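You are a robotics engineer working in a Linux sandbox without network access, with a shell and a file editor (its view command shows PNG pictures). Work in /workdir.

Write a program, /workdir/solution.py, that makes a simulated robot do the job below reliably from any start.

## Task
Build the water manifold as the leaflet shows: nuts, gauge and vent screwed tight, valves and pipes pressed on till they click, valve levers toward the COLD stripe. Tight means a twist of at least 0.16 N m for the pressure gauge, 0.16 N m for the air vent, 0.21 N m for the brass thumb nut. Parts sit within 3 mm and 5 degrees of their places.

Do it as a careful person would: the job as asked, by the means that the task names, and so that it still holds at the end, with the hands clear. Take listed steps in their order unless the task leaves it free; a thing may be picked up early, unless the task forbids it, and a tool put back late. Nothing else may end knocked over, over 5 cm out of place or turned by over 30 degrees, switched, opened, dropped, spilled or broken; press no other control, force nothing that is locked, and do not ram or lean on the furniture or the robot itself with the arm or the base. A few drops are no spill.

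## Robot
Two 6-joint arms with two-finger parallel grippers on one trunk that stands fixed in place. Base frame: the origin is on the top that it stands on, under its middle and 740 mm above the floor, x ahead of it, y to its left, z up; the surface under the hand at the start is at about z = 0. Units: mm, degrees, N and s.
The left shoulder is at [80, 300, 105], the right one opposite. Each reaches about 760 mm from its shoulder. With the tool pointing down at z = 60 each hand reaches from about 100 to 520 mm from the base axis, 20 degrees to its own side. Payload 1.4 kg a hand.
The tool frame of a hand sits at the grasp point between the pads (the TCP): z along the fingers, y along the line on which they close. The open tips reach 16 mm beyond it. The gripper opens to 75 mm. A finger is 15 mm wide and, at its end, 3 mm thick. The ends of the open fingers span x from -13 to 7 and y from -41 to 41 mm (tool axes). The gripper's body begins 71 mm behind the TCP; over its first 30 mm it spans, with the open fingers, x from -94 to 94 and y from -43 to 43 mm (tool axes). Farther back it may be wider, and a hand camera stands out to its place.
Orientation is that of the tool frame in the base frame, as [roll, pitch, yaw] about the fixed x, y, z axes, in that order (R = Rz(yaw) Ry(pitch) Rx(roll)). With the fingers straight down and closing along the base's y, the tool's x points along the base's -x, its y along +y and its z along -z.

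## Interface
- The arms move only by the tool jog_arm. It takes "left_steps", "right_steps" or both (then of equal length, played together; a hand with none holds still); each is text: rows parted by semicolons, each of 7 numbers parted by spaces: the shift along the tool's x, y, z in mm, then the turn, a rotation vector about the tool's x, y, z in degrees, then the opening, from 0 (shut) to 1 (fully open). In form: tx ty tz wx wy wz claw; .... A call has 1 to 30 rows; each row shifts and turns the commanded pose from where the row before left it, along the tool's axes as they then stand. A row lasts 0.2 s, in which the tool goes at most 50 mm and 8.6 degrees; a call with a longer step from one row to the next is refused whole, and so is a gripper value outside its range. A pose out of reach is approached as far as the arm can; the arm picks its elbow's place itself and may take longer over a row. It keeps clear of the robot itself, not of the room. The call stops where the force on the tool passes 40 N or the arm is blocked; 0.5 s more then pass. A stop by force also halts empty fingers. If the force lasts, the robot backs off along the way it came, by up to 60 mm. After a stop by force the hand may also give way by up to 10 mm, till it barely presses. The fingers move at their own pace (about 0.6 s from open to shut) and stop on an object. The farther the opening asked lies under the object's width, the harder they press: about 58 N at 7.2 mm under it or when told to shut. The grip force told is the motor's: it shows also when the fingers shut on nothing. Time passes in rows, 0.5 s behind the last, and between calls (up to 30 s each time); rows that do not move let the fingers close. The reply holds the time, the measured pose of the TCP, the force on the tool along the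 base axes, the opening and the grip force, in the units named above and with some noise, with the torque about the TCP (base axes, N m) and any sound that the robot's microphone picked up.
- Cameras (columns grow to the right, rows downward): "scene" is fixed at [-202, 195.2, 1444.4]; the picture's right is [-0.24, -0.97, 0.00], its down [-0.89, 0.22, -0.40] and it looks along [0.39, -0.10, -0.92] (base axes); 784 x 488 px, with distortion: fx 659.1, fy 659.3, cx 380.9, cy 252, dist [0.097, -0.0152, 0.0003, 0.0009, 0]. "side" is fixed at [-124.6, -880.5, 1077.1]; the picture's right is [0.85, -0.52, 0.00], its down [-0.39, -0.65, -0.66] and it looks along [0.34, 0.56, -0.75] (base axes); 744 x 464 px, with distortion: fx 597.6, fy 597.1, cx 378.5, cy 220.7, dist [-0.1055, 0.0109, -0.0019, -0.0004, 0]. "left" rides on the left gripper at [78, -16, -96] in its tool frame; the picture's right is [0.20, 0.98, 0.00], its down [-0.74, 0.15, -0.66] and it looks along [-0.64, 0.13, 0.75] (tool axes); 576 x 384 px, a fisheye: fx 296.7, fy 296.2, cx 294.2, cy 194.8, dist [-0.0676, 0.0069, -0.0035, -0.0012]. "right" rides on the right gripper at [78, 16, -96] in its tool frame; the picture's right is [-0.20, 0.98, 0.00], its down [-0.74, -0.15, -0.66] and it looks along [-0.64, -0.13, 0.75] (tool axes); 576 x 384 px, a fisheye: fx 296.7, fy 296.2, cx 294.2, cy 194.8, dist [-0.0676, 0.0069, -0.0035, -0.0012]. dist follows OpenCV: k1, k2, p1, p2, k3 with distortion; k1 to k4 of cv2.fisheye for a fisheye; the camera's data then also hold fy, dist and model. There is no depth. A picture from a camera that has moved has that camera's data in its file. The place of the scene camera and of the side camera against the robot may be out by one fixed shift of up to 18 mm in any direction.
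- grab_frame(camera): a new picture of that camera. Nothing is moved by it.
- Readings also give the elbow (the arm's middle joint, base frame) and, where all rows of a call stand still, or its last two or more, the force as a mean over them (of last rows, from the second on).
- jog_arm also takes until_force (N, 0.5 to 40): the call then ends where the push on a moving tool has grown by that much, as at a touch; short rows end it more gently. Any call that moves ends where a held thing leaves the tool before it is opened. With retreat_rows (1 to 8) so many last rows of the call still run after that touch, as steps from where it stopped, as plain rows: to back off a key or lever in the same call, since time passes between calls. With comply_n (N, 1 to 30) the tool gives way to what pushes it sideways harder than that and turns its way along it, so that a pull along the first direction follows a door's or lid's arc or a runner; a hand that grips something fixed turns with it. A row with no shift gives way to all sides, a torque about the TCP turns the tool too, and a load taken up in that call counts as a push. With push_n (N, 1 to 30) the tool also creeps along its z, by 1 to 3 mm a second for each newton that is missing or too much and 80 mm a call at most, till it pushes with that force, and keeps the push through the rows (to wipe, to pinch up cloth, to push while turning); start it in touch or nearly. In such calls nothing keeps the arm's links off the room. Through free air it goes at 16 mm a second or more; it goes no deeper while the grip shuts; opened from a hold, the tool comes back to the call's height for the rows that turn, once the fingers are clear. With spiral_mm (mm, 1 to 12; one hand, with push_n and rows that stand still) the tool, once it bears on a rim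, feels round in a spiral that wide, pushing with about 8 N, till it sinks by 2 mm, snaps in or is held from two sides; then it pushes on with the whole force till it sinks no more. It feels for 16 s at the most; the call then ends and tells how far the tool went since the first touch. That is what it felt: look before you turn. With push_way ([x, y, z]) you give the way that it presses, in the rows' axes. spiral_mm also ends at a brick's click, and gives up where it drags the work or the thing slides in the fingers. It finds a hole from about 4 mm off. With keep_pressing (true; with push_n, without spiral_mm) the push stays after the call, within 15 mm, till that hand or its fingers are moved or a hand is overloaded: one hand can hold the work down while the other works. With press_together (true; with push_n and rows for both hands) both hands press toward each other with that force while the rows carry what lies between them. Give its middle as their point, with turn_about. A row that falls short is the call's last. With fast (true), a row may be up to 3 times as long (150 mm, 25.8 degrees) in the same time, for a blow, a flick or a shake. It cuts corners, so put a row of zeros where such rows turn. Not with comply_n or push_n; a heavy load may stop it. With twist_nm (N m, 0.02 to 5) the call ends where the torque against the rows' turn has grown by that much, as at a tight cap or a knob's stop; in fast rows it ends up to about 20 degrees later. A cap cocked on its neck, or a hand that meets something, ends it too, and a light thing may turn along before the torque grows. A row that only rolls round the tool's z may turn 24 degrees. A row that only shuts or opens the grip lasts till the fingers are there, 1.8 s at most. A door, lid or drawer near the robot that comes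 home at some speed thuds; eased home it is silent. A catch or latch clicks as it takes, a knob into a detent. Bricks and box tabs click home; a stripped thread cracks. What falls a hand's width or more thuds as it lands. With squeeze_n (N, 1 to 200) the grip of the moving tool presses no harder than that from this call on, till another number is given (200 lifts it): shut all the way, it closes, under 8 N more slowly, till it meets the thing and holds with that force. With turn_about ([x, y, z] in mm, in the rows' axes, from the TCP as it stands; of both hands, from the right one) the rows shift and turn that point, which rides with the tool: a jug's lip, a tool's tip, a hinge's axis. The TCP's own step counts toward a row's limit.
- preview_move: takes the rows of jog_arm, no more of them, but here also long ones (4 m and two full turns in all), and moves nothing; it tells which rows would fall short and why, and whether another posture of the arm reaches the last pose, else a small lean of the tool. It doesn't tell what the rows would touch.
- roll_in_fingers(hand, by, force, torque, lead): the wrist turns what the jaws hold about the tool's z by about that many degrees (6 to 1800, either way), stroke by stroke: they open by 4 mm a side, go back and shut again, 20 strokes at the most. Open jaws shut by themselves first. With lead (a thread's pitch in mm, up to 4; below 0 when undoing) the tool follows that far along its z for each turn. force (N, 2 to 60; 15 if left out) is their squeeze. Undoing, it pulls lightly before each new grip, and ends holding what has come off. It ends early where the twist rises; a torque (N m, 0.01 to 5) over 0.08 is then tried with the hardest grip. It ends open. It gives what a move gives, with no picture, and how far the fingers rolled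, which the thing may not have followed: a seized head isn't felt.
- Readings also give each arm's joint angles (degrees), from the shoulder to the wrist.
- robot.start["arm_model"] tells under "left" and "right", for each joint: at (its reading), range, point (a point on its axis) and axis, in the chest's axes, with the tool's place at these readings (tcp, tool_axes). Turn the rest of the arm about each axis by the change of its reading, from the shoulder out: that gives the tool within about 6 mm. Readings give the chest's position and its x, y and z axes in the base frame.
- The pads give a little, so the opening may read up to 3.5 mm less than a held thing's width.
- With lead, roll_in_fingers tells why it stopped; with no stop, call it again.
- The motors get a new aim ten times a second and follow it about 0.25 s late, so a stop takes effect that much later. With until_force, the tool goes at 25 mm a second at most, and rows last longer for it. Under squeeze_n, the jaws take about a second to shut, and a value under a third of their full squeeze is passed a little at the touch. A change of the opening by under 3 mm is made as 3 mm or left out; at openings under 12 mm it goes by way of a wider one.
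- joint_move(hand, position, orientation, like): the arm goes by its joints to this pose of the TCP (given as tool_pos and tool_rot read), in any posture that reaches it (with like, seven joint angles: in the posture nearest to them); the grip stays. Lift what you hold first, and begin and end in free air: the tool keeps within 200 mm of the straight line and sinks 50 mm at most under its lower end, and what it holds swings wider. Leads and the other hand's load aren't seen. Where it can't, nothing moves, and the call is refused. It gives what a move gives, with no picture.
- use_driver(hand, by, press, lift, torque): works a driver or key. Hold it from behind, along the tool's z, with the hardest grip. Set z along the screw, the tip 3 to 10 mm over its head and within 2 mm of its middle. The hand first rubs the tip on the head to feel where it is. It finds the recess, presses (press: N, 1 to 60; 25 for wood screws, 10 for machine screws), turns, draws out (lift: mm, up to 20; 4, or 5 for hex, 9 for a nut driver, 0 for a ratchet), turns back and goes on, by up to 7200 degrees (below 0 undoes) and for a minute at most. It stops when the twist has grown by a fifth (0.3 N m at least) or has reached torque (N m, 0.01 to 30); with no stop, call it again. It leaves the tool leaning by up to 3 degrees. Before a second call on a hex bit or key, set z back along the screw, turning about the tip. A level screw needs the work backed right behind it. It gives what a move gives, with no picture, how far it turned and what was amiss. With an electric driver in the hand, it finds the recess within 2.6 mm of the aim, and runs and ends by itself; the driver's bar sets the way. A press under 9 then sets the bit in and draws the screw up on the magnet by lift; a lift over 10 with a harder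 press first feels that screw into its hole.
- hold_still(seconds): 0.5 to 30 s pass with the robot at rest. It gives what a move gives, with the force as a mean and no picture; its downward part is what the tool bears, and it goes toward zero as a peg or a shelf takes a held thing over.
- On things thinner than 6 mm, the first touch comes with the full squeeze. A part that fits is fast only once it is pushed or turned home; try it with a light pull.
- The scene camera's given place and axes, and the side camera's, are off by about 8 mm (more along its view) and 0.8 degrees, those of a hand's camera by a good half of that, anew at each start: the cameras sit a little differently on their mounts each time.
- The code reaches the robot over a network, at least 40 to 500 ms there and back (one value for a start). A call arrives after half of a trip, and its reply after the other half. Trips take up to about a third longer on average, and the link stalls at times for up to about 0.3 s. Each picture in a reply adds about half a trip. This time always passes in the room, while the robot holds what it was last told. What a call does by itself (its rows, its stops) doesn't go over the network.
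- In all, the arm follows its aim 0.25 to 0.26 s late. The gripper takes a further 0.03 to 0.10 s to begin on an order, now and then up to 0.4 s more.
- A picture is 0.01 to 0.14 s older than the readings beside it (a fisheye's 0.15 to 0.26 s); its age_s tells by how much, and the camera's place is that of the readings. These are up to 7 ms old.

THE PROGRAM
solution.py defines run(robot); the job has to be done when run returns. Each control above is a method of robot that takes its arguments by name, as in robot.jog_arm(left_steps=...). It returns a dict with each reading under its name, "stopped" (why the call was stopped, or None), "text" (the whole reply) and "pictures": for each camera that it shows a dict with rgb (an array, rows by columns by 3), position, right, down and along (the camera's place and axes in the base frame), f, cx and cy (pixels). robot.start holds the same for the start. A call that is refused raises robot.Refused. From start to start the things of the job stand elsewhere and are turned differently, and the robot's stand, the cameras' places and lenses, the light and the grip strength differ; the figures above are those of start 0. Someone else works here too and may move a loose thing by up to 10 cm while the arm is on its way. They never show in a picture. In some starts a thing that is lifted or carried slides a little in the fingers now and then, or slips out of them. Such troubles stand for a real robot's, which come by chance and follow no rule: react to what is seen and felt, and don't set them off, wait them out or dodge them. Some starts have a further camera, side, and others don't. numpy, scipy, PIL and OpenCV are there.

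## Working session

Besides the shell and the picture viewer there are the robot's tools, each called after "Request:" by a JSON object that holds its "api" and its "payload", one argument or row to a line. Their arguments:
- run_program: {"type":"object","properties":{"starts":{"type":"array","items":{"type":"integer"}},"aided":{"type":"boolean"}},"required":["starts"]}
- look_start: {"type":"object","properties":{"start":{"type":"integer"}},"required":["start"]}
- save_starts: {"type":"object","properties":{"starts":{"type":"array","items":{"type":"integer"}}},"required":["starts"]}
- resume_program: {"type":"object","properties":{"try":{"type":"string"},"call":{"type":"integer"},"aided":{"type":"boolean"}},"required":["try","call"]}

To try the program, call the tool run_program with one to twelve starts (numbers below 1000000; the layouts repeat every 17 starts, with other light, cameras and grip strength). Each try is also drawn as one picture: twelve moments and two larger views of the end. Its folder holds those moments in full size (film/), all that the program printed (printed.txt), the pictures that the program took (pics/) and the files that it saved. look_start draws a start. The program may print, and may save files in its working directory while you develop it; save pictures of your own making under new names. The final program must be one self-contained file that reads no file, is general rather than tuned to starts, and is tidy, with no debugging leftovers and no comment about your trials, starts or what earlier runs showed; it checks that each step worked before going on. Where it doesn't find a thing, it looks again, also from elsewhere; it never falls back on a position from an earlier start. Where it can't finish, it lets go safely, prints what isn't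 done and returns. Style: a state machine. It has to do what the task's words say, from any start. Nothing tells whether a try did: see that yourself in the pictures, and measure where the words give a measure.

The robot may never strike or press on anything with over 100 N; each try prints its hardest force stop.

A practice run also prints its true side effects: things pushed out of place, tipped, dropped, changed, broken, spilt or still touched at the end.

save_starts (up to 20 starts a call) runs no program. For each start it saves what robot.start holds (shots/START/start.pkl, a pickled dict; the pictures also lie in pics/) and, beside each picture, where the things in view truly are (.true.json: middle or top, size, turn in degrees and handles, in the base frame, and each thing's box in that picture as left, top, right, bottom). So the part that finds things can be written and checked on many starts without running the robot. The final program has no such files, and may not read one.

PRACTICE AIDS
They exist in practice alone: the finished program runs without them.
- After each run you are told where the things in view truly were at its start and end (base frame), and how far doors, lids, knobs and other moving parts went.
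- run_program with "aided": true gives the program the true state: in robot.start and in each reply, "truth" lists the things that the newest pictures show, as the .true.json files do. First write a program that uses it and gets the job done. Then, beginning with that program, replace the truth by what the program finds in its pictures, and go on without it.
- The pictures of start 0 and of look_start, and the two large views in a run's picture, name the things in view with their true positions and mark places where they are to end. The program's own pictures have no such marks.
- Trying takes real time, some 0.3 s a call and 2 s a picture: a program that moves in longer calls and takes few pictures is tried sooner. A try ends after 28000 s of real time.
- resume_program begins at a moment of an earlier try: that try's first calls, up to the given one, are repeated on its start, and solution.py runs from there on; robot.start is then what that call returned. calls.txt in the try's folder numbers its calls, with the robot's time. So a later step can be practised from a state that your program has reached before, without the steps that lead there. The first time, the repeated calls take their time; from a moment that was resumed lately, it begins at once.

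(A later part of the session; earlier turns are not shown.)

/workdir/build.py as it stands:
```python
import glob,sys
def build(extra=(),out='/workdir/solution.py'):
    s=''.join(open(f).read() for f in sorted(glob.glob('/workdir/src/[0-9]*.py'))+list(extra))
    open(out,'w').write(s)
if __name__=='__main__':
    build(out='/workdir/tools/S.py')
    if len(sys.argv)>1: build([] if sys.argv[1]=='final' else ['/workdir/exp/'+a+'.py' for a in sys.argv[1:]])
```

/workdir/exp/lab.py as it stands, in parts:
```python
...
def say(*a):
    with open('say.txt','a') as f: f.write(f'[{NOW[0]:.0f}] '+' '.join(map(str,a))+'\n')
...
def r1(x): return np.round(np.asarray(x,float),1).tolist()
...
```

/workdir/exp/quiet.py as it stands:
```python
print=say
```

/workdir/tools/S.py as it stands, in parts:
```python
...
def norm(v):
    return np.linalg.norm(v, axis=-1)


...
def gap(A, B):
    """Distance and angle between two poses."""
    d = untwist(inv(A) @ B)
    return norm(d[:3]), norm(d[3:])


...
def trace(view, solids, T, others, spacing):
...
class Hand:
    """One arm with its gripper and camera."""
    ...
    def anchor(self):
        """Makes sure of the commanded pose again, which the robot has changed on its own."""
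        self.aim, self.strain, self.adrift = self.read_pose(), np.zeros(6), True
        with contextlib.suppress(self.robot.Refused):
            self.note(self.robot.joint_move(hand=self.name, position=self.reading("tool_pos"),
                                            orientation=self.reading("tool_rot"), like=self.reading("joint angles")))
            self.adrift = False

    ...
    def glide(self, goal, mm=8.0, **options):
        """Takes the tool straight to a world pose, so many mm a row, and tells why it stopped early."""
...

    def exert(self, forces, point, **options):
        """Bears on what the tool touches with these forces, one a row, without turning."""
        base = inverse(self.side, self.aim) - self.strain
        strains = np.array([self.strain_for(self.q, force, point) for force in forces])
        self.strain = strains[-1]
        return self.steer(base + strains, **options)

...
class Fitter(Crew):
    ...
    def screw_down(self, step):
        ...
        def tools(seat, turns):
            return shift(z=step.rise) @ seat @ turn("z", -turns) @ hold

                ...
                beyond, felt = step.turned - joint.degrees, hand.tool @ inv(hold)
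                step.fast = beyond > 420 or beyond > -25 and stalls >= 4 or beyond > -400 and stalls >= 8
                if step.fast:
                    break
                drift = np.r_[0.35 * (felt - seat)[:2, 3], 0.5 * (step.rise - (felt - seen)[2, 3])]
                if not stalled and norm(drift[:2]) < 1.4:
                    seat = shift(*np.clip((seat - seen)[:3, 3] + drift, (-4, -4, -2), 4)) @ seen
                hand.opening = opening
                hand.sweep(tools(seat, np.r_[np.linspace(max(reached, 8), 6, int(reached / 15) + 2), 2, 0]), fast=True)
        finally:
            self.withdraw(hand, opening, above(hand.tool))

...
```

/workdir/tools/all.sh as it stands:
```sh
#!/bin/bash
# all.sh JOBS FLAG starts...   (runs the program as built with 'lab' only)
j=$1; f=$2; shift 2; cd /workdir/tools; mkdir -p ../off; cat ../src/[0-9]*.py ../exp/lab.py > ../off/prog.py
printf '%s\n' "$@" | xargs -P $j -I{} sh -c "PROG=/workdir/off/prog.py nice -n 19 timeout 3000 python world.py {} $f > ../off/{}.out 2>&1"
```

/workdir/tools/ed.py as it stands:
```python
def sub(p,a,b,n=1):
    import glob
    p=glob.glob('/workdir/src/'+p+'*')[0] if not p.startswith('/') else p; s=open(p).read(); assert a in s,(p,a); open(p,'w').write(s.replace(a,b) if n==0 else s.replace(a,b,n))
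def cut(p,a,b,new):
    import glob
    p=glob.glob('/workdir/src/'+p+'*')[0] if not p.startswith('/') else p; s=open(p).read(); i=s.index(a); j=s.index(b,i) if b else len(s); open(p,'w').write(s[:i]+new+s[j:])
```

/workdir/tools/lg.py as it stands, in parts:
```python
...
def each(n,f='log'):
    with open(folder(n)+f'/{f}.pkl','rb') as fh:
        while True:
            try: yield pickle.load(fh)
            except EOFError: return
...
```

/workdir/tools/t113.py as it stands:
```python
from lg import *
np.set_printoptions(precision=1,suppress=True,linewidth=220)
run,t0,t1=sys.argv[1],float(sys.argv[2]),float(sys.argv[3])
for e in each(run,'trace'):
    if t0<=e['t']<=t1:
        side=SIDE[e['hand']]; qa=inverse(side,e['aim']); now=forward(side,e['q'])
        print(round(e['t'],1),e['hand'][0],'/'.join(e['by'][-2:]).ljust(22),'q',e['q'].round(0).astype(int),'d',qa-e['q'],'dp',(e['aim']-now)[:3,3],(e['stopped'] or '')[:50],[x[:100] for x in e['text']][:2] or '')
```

```bash
cd /workdir/tools; python t113.py 022_start341 755 900 | cut -c1-150; python t113.py 022_start341 515 660 | cut -c1-150 | head -n 30; grep -n "^.*76[0-9]\.\|^.*77[0-9]\." ../runs/022_start341/calls.txt | cut -c1-400 | head -n 8
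```

```text
757.5 r go/follow              q [  53   11   91   72   86 -115] d [ 0.2 -0.4  0.1  0.3 -0.2 -0.2] dp [-2.7 -0.2  1.7]  
760.1 r screw_down/settle      q [  55   14   94   70   88 -112] d [ 0.1  0.9  0.4 -0.5  0.4  0. ] dp [ 0.5 -0.5 -6.8]  
761.5 r screw_down/glide       q [  55   14   98   66   88 -112] d [ 0.1  0.8  0.3 -0.5  0.4 -0.3] dp [ 0.8  0.1 -6. ]  
768.5 r stroke/sweep           q [41 20 91 68 89 79] d [-0.1 -0.3  0.7 -0.3 -1.   0.5] dp [-2.7  0.6 -0.3]  
773.0 r screw_down/sweep       q [  54   15   98   66   88 -112] d [ 0.  -0.4  0.3 -0.2  0.1 -0.4] dp [-0.3 -0.4  1. ]  
779.8 r stroke/sweep           q [41 21 91 67 88 78] d [ 0.  -0.8  0.8 -0.4 -0.2  1.2] dp [-1.4  0.   1.4]  
784.4 r screw_down/sweep       q [  54   15   97   65   88 -112] d [ 0.1 -0.6  0.5 -0.1  0.2 -0.2] dp [-0.8 -1.3  1.3]  
792.7 r stroke/sweep           q [41 21 91 67 88 78] d [ 0.1 -0.9  0.8 -0.4  0.   1.1] dp [-1.  -0.1  1.7]  
797.3 r screw_down/sweep       q [  54   16   97   66   88 -112] d [ 0.2 -0.8  0.9 -0.2  0.2 -0.1] dp [-2.1 -1.9  1. ]  
804.9 r stroke/sweep           q [41 21 91 67 87 78] d [ 0.1 -0.9  0.9 -0.6  0.4  1.1] dp [-0.2 -0.4  1.4]  
809.5 r screw_down/sweep       q [  54   16   97   65   88 -112] d [ 0.1 -0.9  0.8 -0.1  0.2 -0.3] dp [-1.8 -2.1  1.5]  
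818.6 r stroke/sweep           q [41 21 91 67 87 79] d [ 0.1 -1.1  0.8 -0.7  0.4  0.6] dp [-0.  -0.6  2.3]  
823.2 r screw_down/sweep       q [  54   16   97   65   87 -112] d [ 0.4 -1.2  1.3 -0.3  0.3  0.2] dp [-3.7 -2.7  1.6]  
831.6 r stroke/sweep           q [41 21 90 68 87 79] d [ 0.1 -1.3  1.2 -1.1  0.6  0.9] dp [ 0.7 -0.7  2.2]  
836.2 r screw_down/sweep       q [  54   16   97   65   88 -112] d [ 0.4 -1.2  1.3 -0.3  0.2  0.4] dp [-4.  -2.8  1.4]  
845.0 r stroke/sweep           q [41 21 90 68 87 79] d [ 0.2 -1.5  1.4 -1.1  0.4  1.3] dp [-0.6 -0.1  2.4]  
849.5 r screw_down/sweep       q [  54   16   97   65   88 -112] d [ 0.3 -1.4  1.3 -0.   0.2  0.3] dp [-4.3 -4.   2. ]  
857.5 r stroke/sweep           q [41 22 90 68 87 79] d [ 0.3 -1.6  1.6 -1.4  0.6  1.3] dp [-0.4 -0.1  2.4]  
862.1 r screw_down/sweep       q [  54   17   96   65   88 -112] d [ 0.4 -1.6  1.8 -0.4  0.2  0.2] dp [-5.3 -4.2  1.4]  
871.2 r stroke/sweep           q [41 21 91 67 88 79] d [ 0.1 -1.4  1.2 -1.   0.2  0.7] dp [-0.5 -0.   3.2]  
875.8 r screw_down/sweep       q [  54   17   96   65   88 -112] d [ 0.4 -1.7  1.9 -0.2  0.2  0.4] dp [-5.9 -5.3  1.4]  
882.4 r stroke/sweep           q [47 31 77 73 88  3] d [ 0.3 -2.   2.1 -2.4  0.3  1.5] dp [-0.4  2.7  2.5]  
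886.0 r screw_down/sweep       q [  54   17   96   65   88 -112] d [ 0.5 -1.9  2.2 -0.5  0.3  0.4] dp [-6.4 -5.4  1. ]  
887.6 r stroke/set_opening     q [  54   17   96   66   88 -112] d [ 0.5 -1.9  2.2 -1.9 -0.2  0.2] dp [-4.1  1.   1.6]  
890.4 r stroke/sweep           q [  54   18   94   67   88 -100] d [-0.5  5.4 -7.8  1.1  0.  43.1] dp [-3.6  0.4  1.4] stopped in row 9 (right hand): 
892.4 r screw_down/sweep       q [  54   15   99   64   88 -113] d [ 0.2 -0.4 -0.1  0.2 -0.   0.7] dp [-0.9  0.2  2.6]  
894.4 r stroke/set_opening     q [  54   16   98   65   88 -113] d [ 0.1 -0.5  0.  -0.   0.   0.8] dp [-0.6  0.1  2.6]  
898.2 r stroke/sweep           q [  55   17   96   65   88 -101] d [-1.1  6.6 -9.7  2.8 -0.2 44. ] dp [-0.9 -1.   2.2] stopped in row 8 (right hand): 
515.2 l go/follow              q [  8 -15 119  69  88 113] d [-0.4 -0.2  0.3 -0.2 -0.5  0.2] dp [-0.   0.3 -0.2]  
517.8 l screw_down/settle      q [  9 -15 125  64  90 115] d [ 0.3  0.3  0.5 -0.5  0.5  0.4] dp [ 0.1  0.1 -3.4]  
519.1 l screw_down/glide       q [ 10  -8 123  66  91 116] d [ 0.   0.5 -0.6  0.3  0.1 -0.2] dp [1.2 0.1 0.8]  
526.1 l stroke/sweep           q [ 27  -1 116  65  91 -71] d [ 0.5 -0.7  0.3  0.   0.3 -0.5] dp [-1.1 -0.6  1.5]  
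530.7 l screw_down/sweep       q [  9  -8 123  66  91 115] d [ 0.3 -0.2  0.   0.1  0.1  0.2] dp [-0.7 -1.   0.7]  
537.5 l stroke/sweep           q [ 28   0 116  65  91 -70] d [ 0.2 -0.7  0.4  0.   0.3 -1.1] dp [-0.7  0.8  1.3]  
542.1 l screw_down/sweep       q [ 10  -8 122  66  91 115] d [ 0.1 -0.3  0.3 -0.   0.   0.1] dp [-1.4 -0.1 -0.2]  
548.9 l stroke/sweep           q [ 28   0 116  65  91 -70] d [ 0.3 -0.6  0.5 -0.3  0.3 -1.1] dp [-0.3 -0.   0.3]  
553.4 l screw_down/sweep       q [ 10  -8 123  65  91 115] d [ 0.2 -0.2  0.2  0.   0.1  0.1] dp [-1.  -0.1 -0.2]  
560.2 l stroke/sweep           q [ 28   0 116  65  91 -70] d [ 0.2 -0.7  0.7 -0.4  0.3 -1.4] dp [-0.4  0.3  0.1]  
564.8 l screw_down/sweep       q [ 10  -8 123  65  91 116] d [-0.1 -0.4  0.5 -0.1  0.2 -0.2] dp [-1.6  1.2 -0.7]  
571.7 l stroke/sweep           q [ 28   0 116  65  91 -70] d [ 0.2 -0.7  0.6 -0.5 -0.1 -1.2] dp [-0.3 -0.8 -0.1]  
576.3 l screw_down/sweep       q [ 10  -7 123  65  91 116] d [-0.1 -0.4  0.2  0.1  0.  -0.3] dp [-1.3  0.6  0.7]  
583.2 l stroke/sweep           q [ 27   0 116  64  91 -70] d [ 0.4 -0.7  0.5 -0.2  0.3 -1.1] dp [-0.5 -0.6  1.2]  
587.7 l screw_down/sweep       q [ 10  -7 123  65  91 116] d [-0.1 -0.4  0.2  0.1  0.  -0.5] dp [-1.2  0.4  0.8]  
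594.5 l stroke/sweep           q [ 28   0 116  64  91 -70] d [ 0.  -0.9  0.6 -0.2  0.2 -1.7] dp [0.3 1.1 1.4]  
599.1 l screw_down/sweep       q [ 10  -8 123  65  91 116] d [-0.2 -0.3  0.1 -0.   0.1 -0.3] dp [-0.2  1.2  0.4]  
605.9 l stroke/sweep           q [ 28   0 116  65  91 -70] d [-0.  -0.9  0.7 -0.4  0.1 -1.7] dp [0.4 0.7 0.9]  
610.4 l screw_down/sweep       q [ 10  -7 123  65  91 116] d [-0.1 -0.5  0.3 -0.2  0.2 -0.5] dp [-0.9  1.2  0.2]  
617.2 l stroke/sweep           q [ 28   0 116  64  91 -70] d [ 0.1 -0.8  0.6 -0.3  0.2 -1.6] dp [-0.   0.6  0.8]  
621.8 l screw_down/sweep       q [ 10  -8 124  64  91 116] d [-0.1  0.  -0.  -0.   0.2 -0.2] dp [ 0.4  1.1 -0.1]  
627.3 l stroke/sweep           q [ 19   7 109  65  91  -3] d [ 0.1 -0.5  0.4 -0.4  0.1 -1.9] dp [0.7 0.9 0.4]  
630.9 l screw_down/sweep       q [ 10  -7 123  64  91 116] d [-0.2 -0.5  0.3 -0.2  0.1 -0.5] dp [-0.6  1.1  0.6]  
632.5 l stroke/set_opening     q [ 10  -7 123  64  91 116] d [-0.3 -0.5  0.3 -0.3  0.2 -0.6] dp [-0.1  1.6  0.6]  
639.0 l stroke/sweep           q [  9  -3 120  64  91  93] d [  0.8   4.4  -4.5  -0.7  -0.1 -32.8] dp [-0.7  2.2  0.9] stopped in row 15 (left hand): 
641.2 l screw_down/sweep       q [ 10  -8 124  64  91 115] d [ 0.   0.   0.1 -0.1  0.   0.3] dp [ 0.3  0.1 -0.6]  
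642.3 l stroke/set_opening     q [  9  -8 124  64  91 115] d [ 0.1 -0.   0.1 -0.1  0.   0.2] dp [-0.1 -0.1 -0.6]  
646.4 l stroke/sweep           q [  9  -5 121  64  92  96] d [  1.4   6.   -5.5  -0.5  -0.8 -36.4] dp [-1.1 -2.7 -0.5] stopped in row 12 (left hand): 
648.5 l screw_down/sweep       q [ 10  -8 124  64  91 115] d [ 0.  -0.1  0.   0.   0.1  0. ] dp [-0.   0.2  0.3]  
650.2 l stroke/set_opening     q [ 10  -8 124  64  91 115] d [-0.  -0.1  0.   0.   0.1 -0. ] dp [-0.   0.3  0.3]  
317:317 760.1 s jog_arm
318:318 761.5 s jog_arm
319:319 768.5 s jog_arm
320:320 773.0 s jog_arm
321:321 779.8 s jog_arm
751:751 1760.1 s jog_arm
752:752 1761.7 s jog_arm
753:753 1762.8 s jog_arm
```

```bash
cd /workdir/tools; cat > t117.py <<'EOF'
from lg import *
np.set_printoptions(precision=1,suppress=True,linewidth=220)
out=[]
for d in sorted(glob.glob('/workdir/runs/0[12][0-9]_start*')):
    name=os.path.basename(d)
    if name[:3] not in('016','018','019','020','021','022') or not os.path.exists(d+'/trace.pkl'): continue
    last={}; t=0
    for e in each(name,'trace'):
        if e['by'][-1]=='anchor' and e['hand'] in last:
            p=last[e['hand']]; out.append((np.linalg.norm((e['tool']-p['tool'])[:3,3]),np.abs(e['q']-p['q']).max(),e['t']-t,e['tool'][2,3],e['by'][-2],name,e['t'],e['text']))
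        last[e['hand']]=e; t=e['t']
import collections
print(collections.Counter(o[4] for o in out))
for by in set(o[4] for o in out):
    A=np.array([o[:4] for o in out if o[4]==by]); print(by,np.percentile(A,[5,50,95,100],axis=0).T.tolist().__repr__()[:0],*np.percentile(A,[5,50,95,100],axis=0).T)
for o in sorted(out,key=lambda o:-o[0])[:5]: print(o)
EOF
python t117.py; grep -c "anchor True" ../runs/02[12]*/say.txt | awk -F: '{s+=$2} END {print s}'
```

```text
Counter({'go': 1312, 'follow': 199, 'settle': 11, 'glide': 1})
follow  [0.1 0.3 1.2 5.1] [0.1 0.1 0.4 2.6] [0.7 0.9 1.1 1.3] [ 69.2 100.6 636.1 657.1]
settle  [0.2 0.8 3.1 3.5] [0.1 0.2 0.8 0.8] [0.8 0.9 1.1 1.1] [ 44.9  62.2 100.9 121.7]
go  [0.5 1.8 4.2 7.6] [0.1 0.3 0.5 0.8] [ 0.8  0.9  1.1 10.7] [617.1 632.5 651.4 659.2]
glide  [0.4 0.4 0.4 0.4] [0.1 0.1 0.1 0.1] [0.8 0.8 0.8 0.8] [31. 31. 31. 31.]
(np.float64(7.5883706562912145), np.float64(0.5415717527552886), 1.1000000000000227, np.float64(623.9499802763801), 'go', '022_start355', 540.1, [])
(np.float64(7.273475148889979), np.float64(0.5210846884461233), 0.7999999999999545, np.float64(633.8032021521641), 'go', '018_start120', 1522.1, [])
(np.float64(7.0385511462588575), np.float64(0.4599515638730338), 1.0, np.float64(643.3092661794119), 'go', '020_start310', 917.9, [])
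(np.float64(6.938214502500489), np.float64(0.43040504488045883), 0.8999999999998636, np.float64(634.0478416386921), 'go', '020_start307', 1079.3, [])
(np.float64(6.880528251858857), np.float64(0.6233216594696529), 1.0, np.float64(647.2784705245557), 'go', '016_start85', 1167.7, [])
0
```

```bash
cd /workdir/tools; cat > e32.py <<'EOF'
from ed import *
sub('06','''    def exert(self, forces''','''    def catch_up(self, goal):
        """Makes for a world pose anew if the tool has ended up off it, as it does when the commanded pose creeps."""
        if gap(self.tool, goal)[0] > 3.5:
            self.anchor()
            self.glide(goal)

    def exert(self, forces''')
sub('11','''2, 0]), fast=True)
''','''2, 0]), fast=True)
                hand.catch_up(tools(seat, 0.0))
''')
EOF
python e32.py; cd ..; python build.py; cat >> exp/lab.py <<'EOF'
_catch=Hand.catch_up
def catch_up(s,goal):
    a=(s.tool-goal)[:3,3]; _catch(s,goal)
    if norm(a)>3.5: say('   caught up',r1(a),'->',r1((s.tool-goal)[:3,3]))
Hand.catch_up=catch_up
EOF
timeout 560 tools/all.sh 2 n 5 3; tail -n 2 off/5.out off/3.out; grep -c "##" off/5/say.txt off/3/say.txt; grep "caught" off/5/say.txt off/3/say.txt | head
```

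```text
==> off/5.out <==
The manifold is built.
RESULT 5 robot 1796s calls 668 real 151s bad []0 setbacks 0 hits 8 stops 11 torques [0.41, 0.41, 0.45, 0.45]

==> off/3.out <==
The manifold is built.
RESULT 3 robot 1980s calls 690 real 177s bad []0 setbacks 3 hits 13 stops 15 torques [0.41, 0.41, 0.5, 0.45]
off/5/say.txt:0
off/3/say.txt:3
```

```bash
cd /workdir/tools; cat ../src/[0-9]*.py ../exp/lab.py > /tmp/p_snug.py; cat >> /tmp/p_snug.py <<'EOF'
_note=Hand.note
def note(s,reply):
    c=s.clicks; _note(s,reply)
    J=JOB[0]
    if J and J.step is not None and J.bench.steps.index(J.step)==9: s.clicks=c
Hand.note=note
EOF
(PROG=/tmp/p_snug.py timeout 560 python world.py 14 n > ../off/14.out 2>&1 &) ; PROG=/workdir/off/prog.py timeout 560 python world.py 16 n > ../off/16.out 2>&1; sleep 25; tail -n 3 ../off/14.out ../off/16.out; grep -A32 "ENTER 9:" ../off/14/say.txt | cut -c1-140
```

```text
==> ../off/14.out <==
The manifold is built.
RESULT 14 robot 1991s calls 706 real 180s bad []0 setbacks 0 hits 16 stops 14 torques [0.41, 0.41, 0.5, 0.45]

==> ../off/16.out <==
Setback in state ENTER: the blue pipe does not go onto its seat
The manifold is built.
RESULT 16 robot 1853s calls 663 real 165s bad []0 setbacks 1 hits 2 stops 14 torques [0.41, 0.41, 0.47, 0.45]
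[1361] ENTER 9:red valve 
[1370]    #108 feel 0.95 [0.0, 0.0, -0.0] [-0.0, -0.1, 0.0]
[1370]    #108 seat [('assembly', 0.93, 944), ('red bar', 0.96, 358)] [-0.3, -0.6, 0.0, 0.1, 0.1, 0.0]
[1373]    WORLD in red valve 0.5
[1375]    peck [-0.1, 0.0, 6.7] tilt 10 F [0.0, 0.0, 0.0]
[1377]    ! ['bear_down', 'exert', 'note'] heard: snap
[1377]    exert 22 tool [268.3, 16.2, 93.5] F [0.0, 0.0, 20.7]
[1379]    exert 29 tool [267.7, 14.9, 93.5] F [0.0, 0.0, 28.1]
[1380]    exert 36 tool [267.7, 14.9, 93.5] F [0.0, 0.0, 35.1]
[1382]    exert 0 tool [268.2, 16.1, 93.5] F [0.0, 0.0, 2.5]
[1383]    pressed False [-0.3, -4.6, 1.5]
[1388] CHECK 9:red valve 
[1388]    #109 seat [('assembly', 0.86, 1117), ('red bar', 0.73, 378)] [-0.2, -0.3, 0.0, 0.1, 0.0, 0.0]
[1388]    placed? fit 0.94 n110 share 0.93 vis 1.00 [-0.2, 0.0, -0.0, -0.0, 0.2, 0.2] turned 0 fast False
[1388] FASTEN 9:red valve 
[1393]    #110 seat [('assembly', 0.76, 830), ('red bar', 0.56, 204)] [-0.0, -0.4, 0.1, 0.1, 0.1, 0.0]
[1398]    WORLD HIT fingers red valve 8.3 ['bear_down', 'exert', 'jog_arm']
[1398]    WORLD HIT fingers red bar 2.2 ['bear_down', 'exert', 'jog_arm']
[1399]    exert 26 tool [241.3, 3.1, 56.9] F [0.0, 0.0, 0.0]
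[1401]    exert 34 tool [261.1, 34.9, 46.4] F [0.0, 0.0, 0.0]
[1401]    WORLD HIT body red valve 3.0 ['bear_down', 'exert', 'jog_arm']
[1401]    WORLD HIT fingers table -4.1 ['bear_down', 'exert', 'jog_arm']
[1403]    exert 50 tool [228.9, -8.0, 6.4] F [0.0, 0.0, 0.0]
[1404]    exert 0 tool [266.2, 18.6, 107.6] F [0.0, 0.0, 0.0]
[1409]    thumbed False
[1409] CHECK 9:red valve 
[1410]    #111 seat [('assembly', 0.76, 899), ('red bar', 0.55, 211)] [-0.1, -0.3, 0.0, 0.0, 0.1, 0.0]
[1410]    placed? fit 0.93 n93 share 0.97 vis 1.00 [0.1, 0.0, 0.0, 0.0, -0.0, -0.5] turned 0 fast False
[1410] FASTEN 9:red valve 
[1413]    #112 seat [('assembly', 0.77, 817), ('red bar', 0.6, 197)] [-0.0, -0.2, 0.1, 0.0, 0.1, 0.0]
[1418]    WORLD HIT fingers red valve 8.2 ['bear_down', 'exert', 'jog_arm']
[1418]    WORLD HIT fingers red bar 1.8 ['bear_down', 'exert', 'jog_arm']
[1419]    exert 26 tool [240.9, 3.0, 57.3] F [0.0, 0.0, 0.0]
```

```bash
cd /workdir; rm -rf old/src_023; cp -r src old/src_023; python build.py lab quiet; python -c "import ast;ast.parse(open('solution.py').read())"; pgrep -fa world.py; df -h /workdir | tail -n 1; du -sh runs
```

```text
/dev/vda        252G   11G   71G  13% /
7.1G	runs
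```

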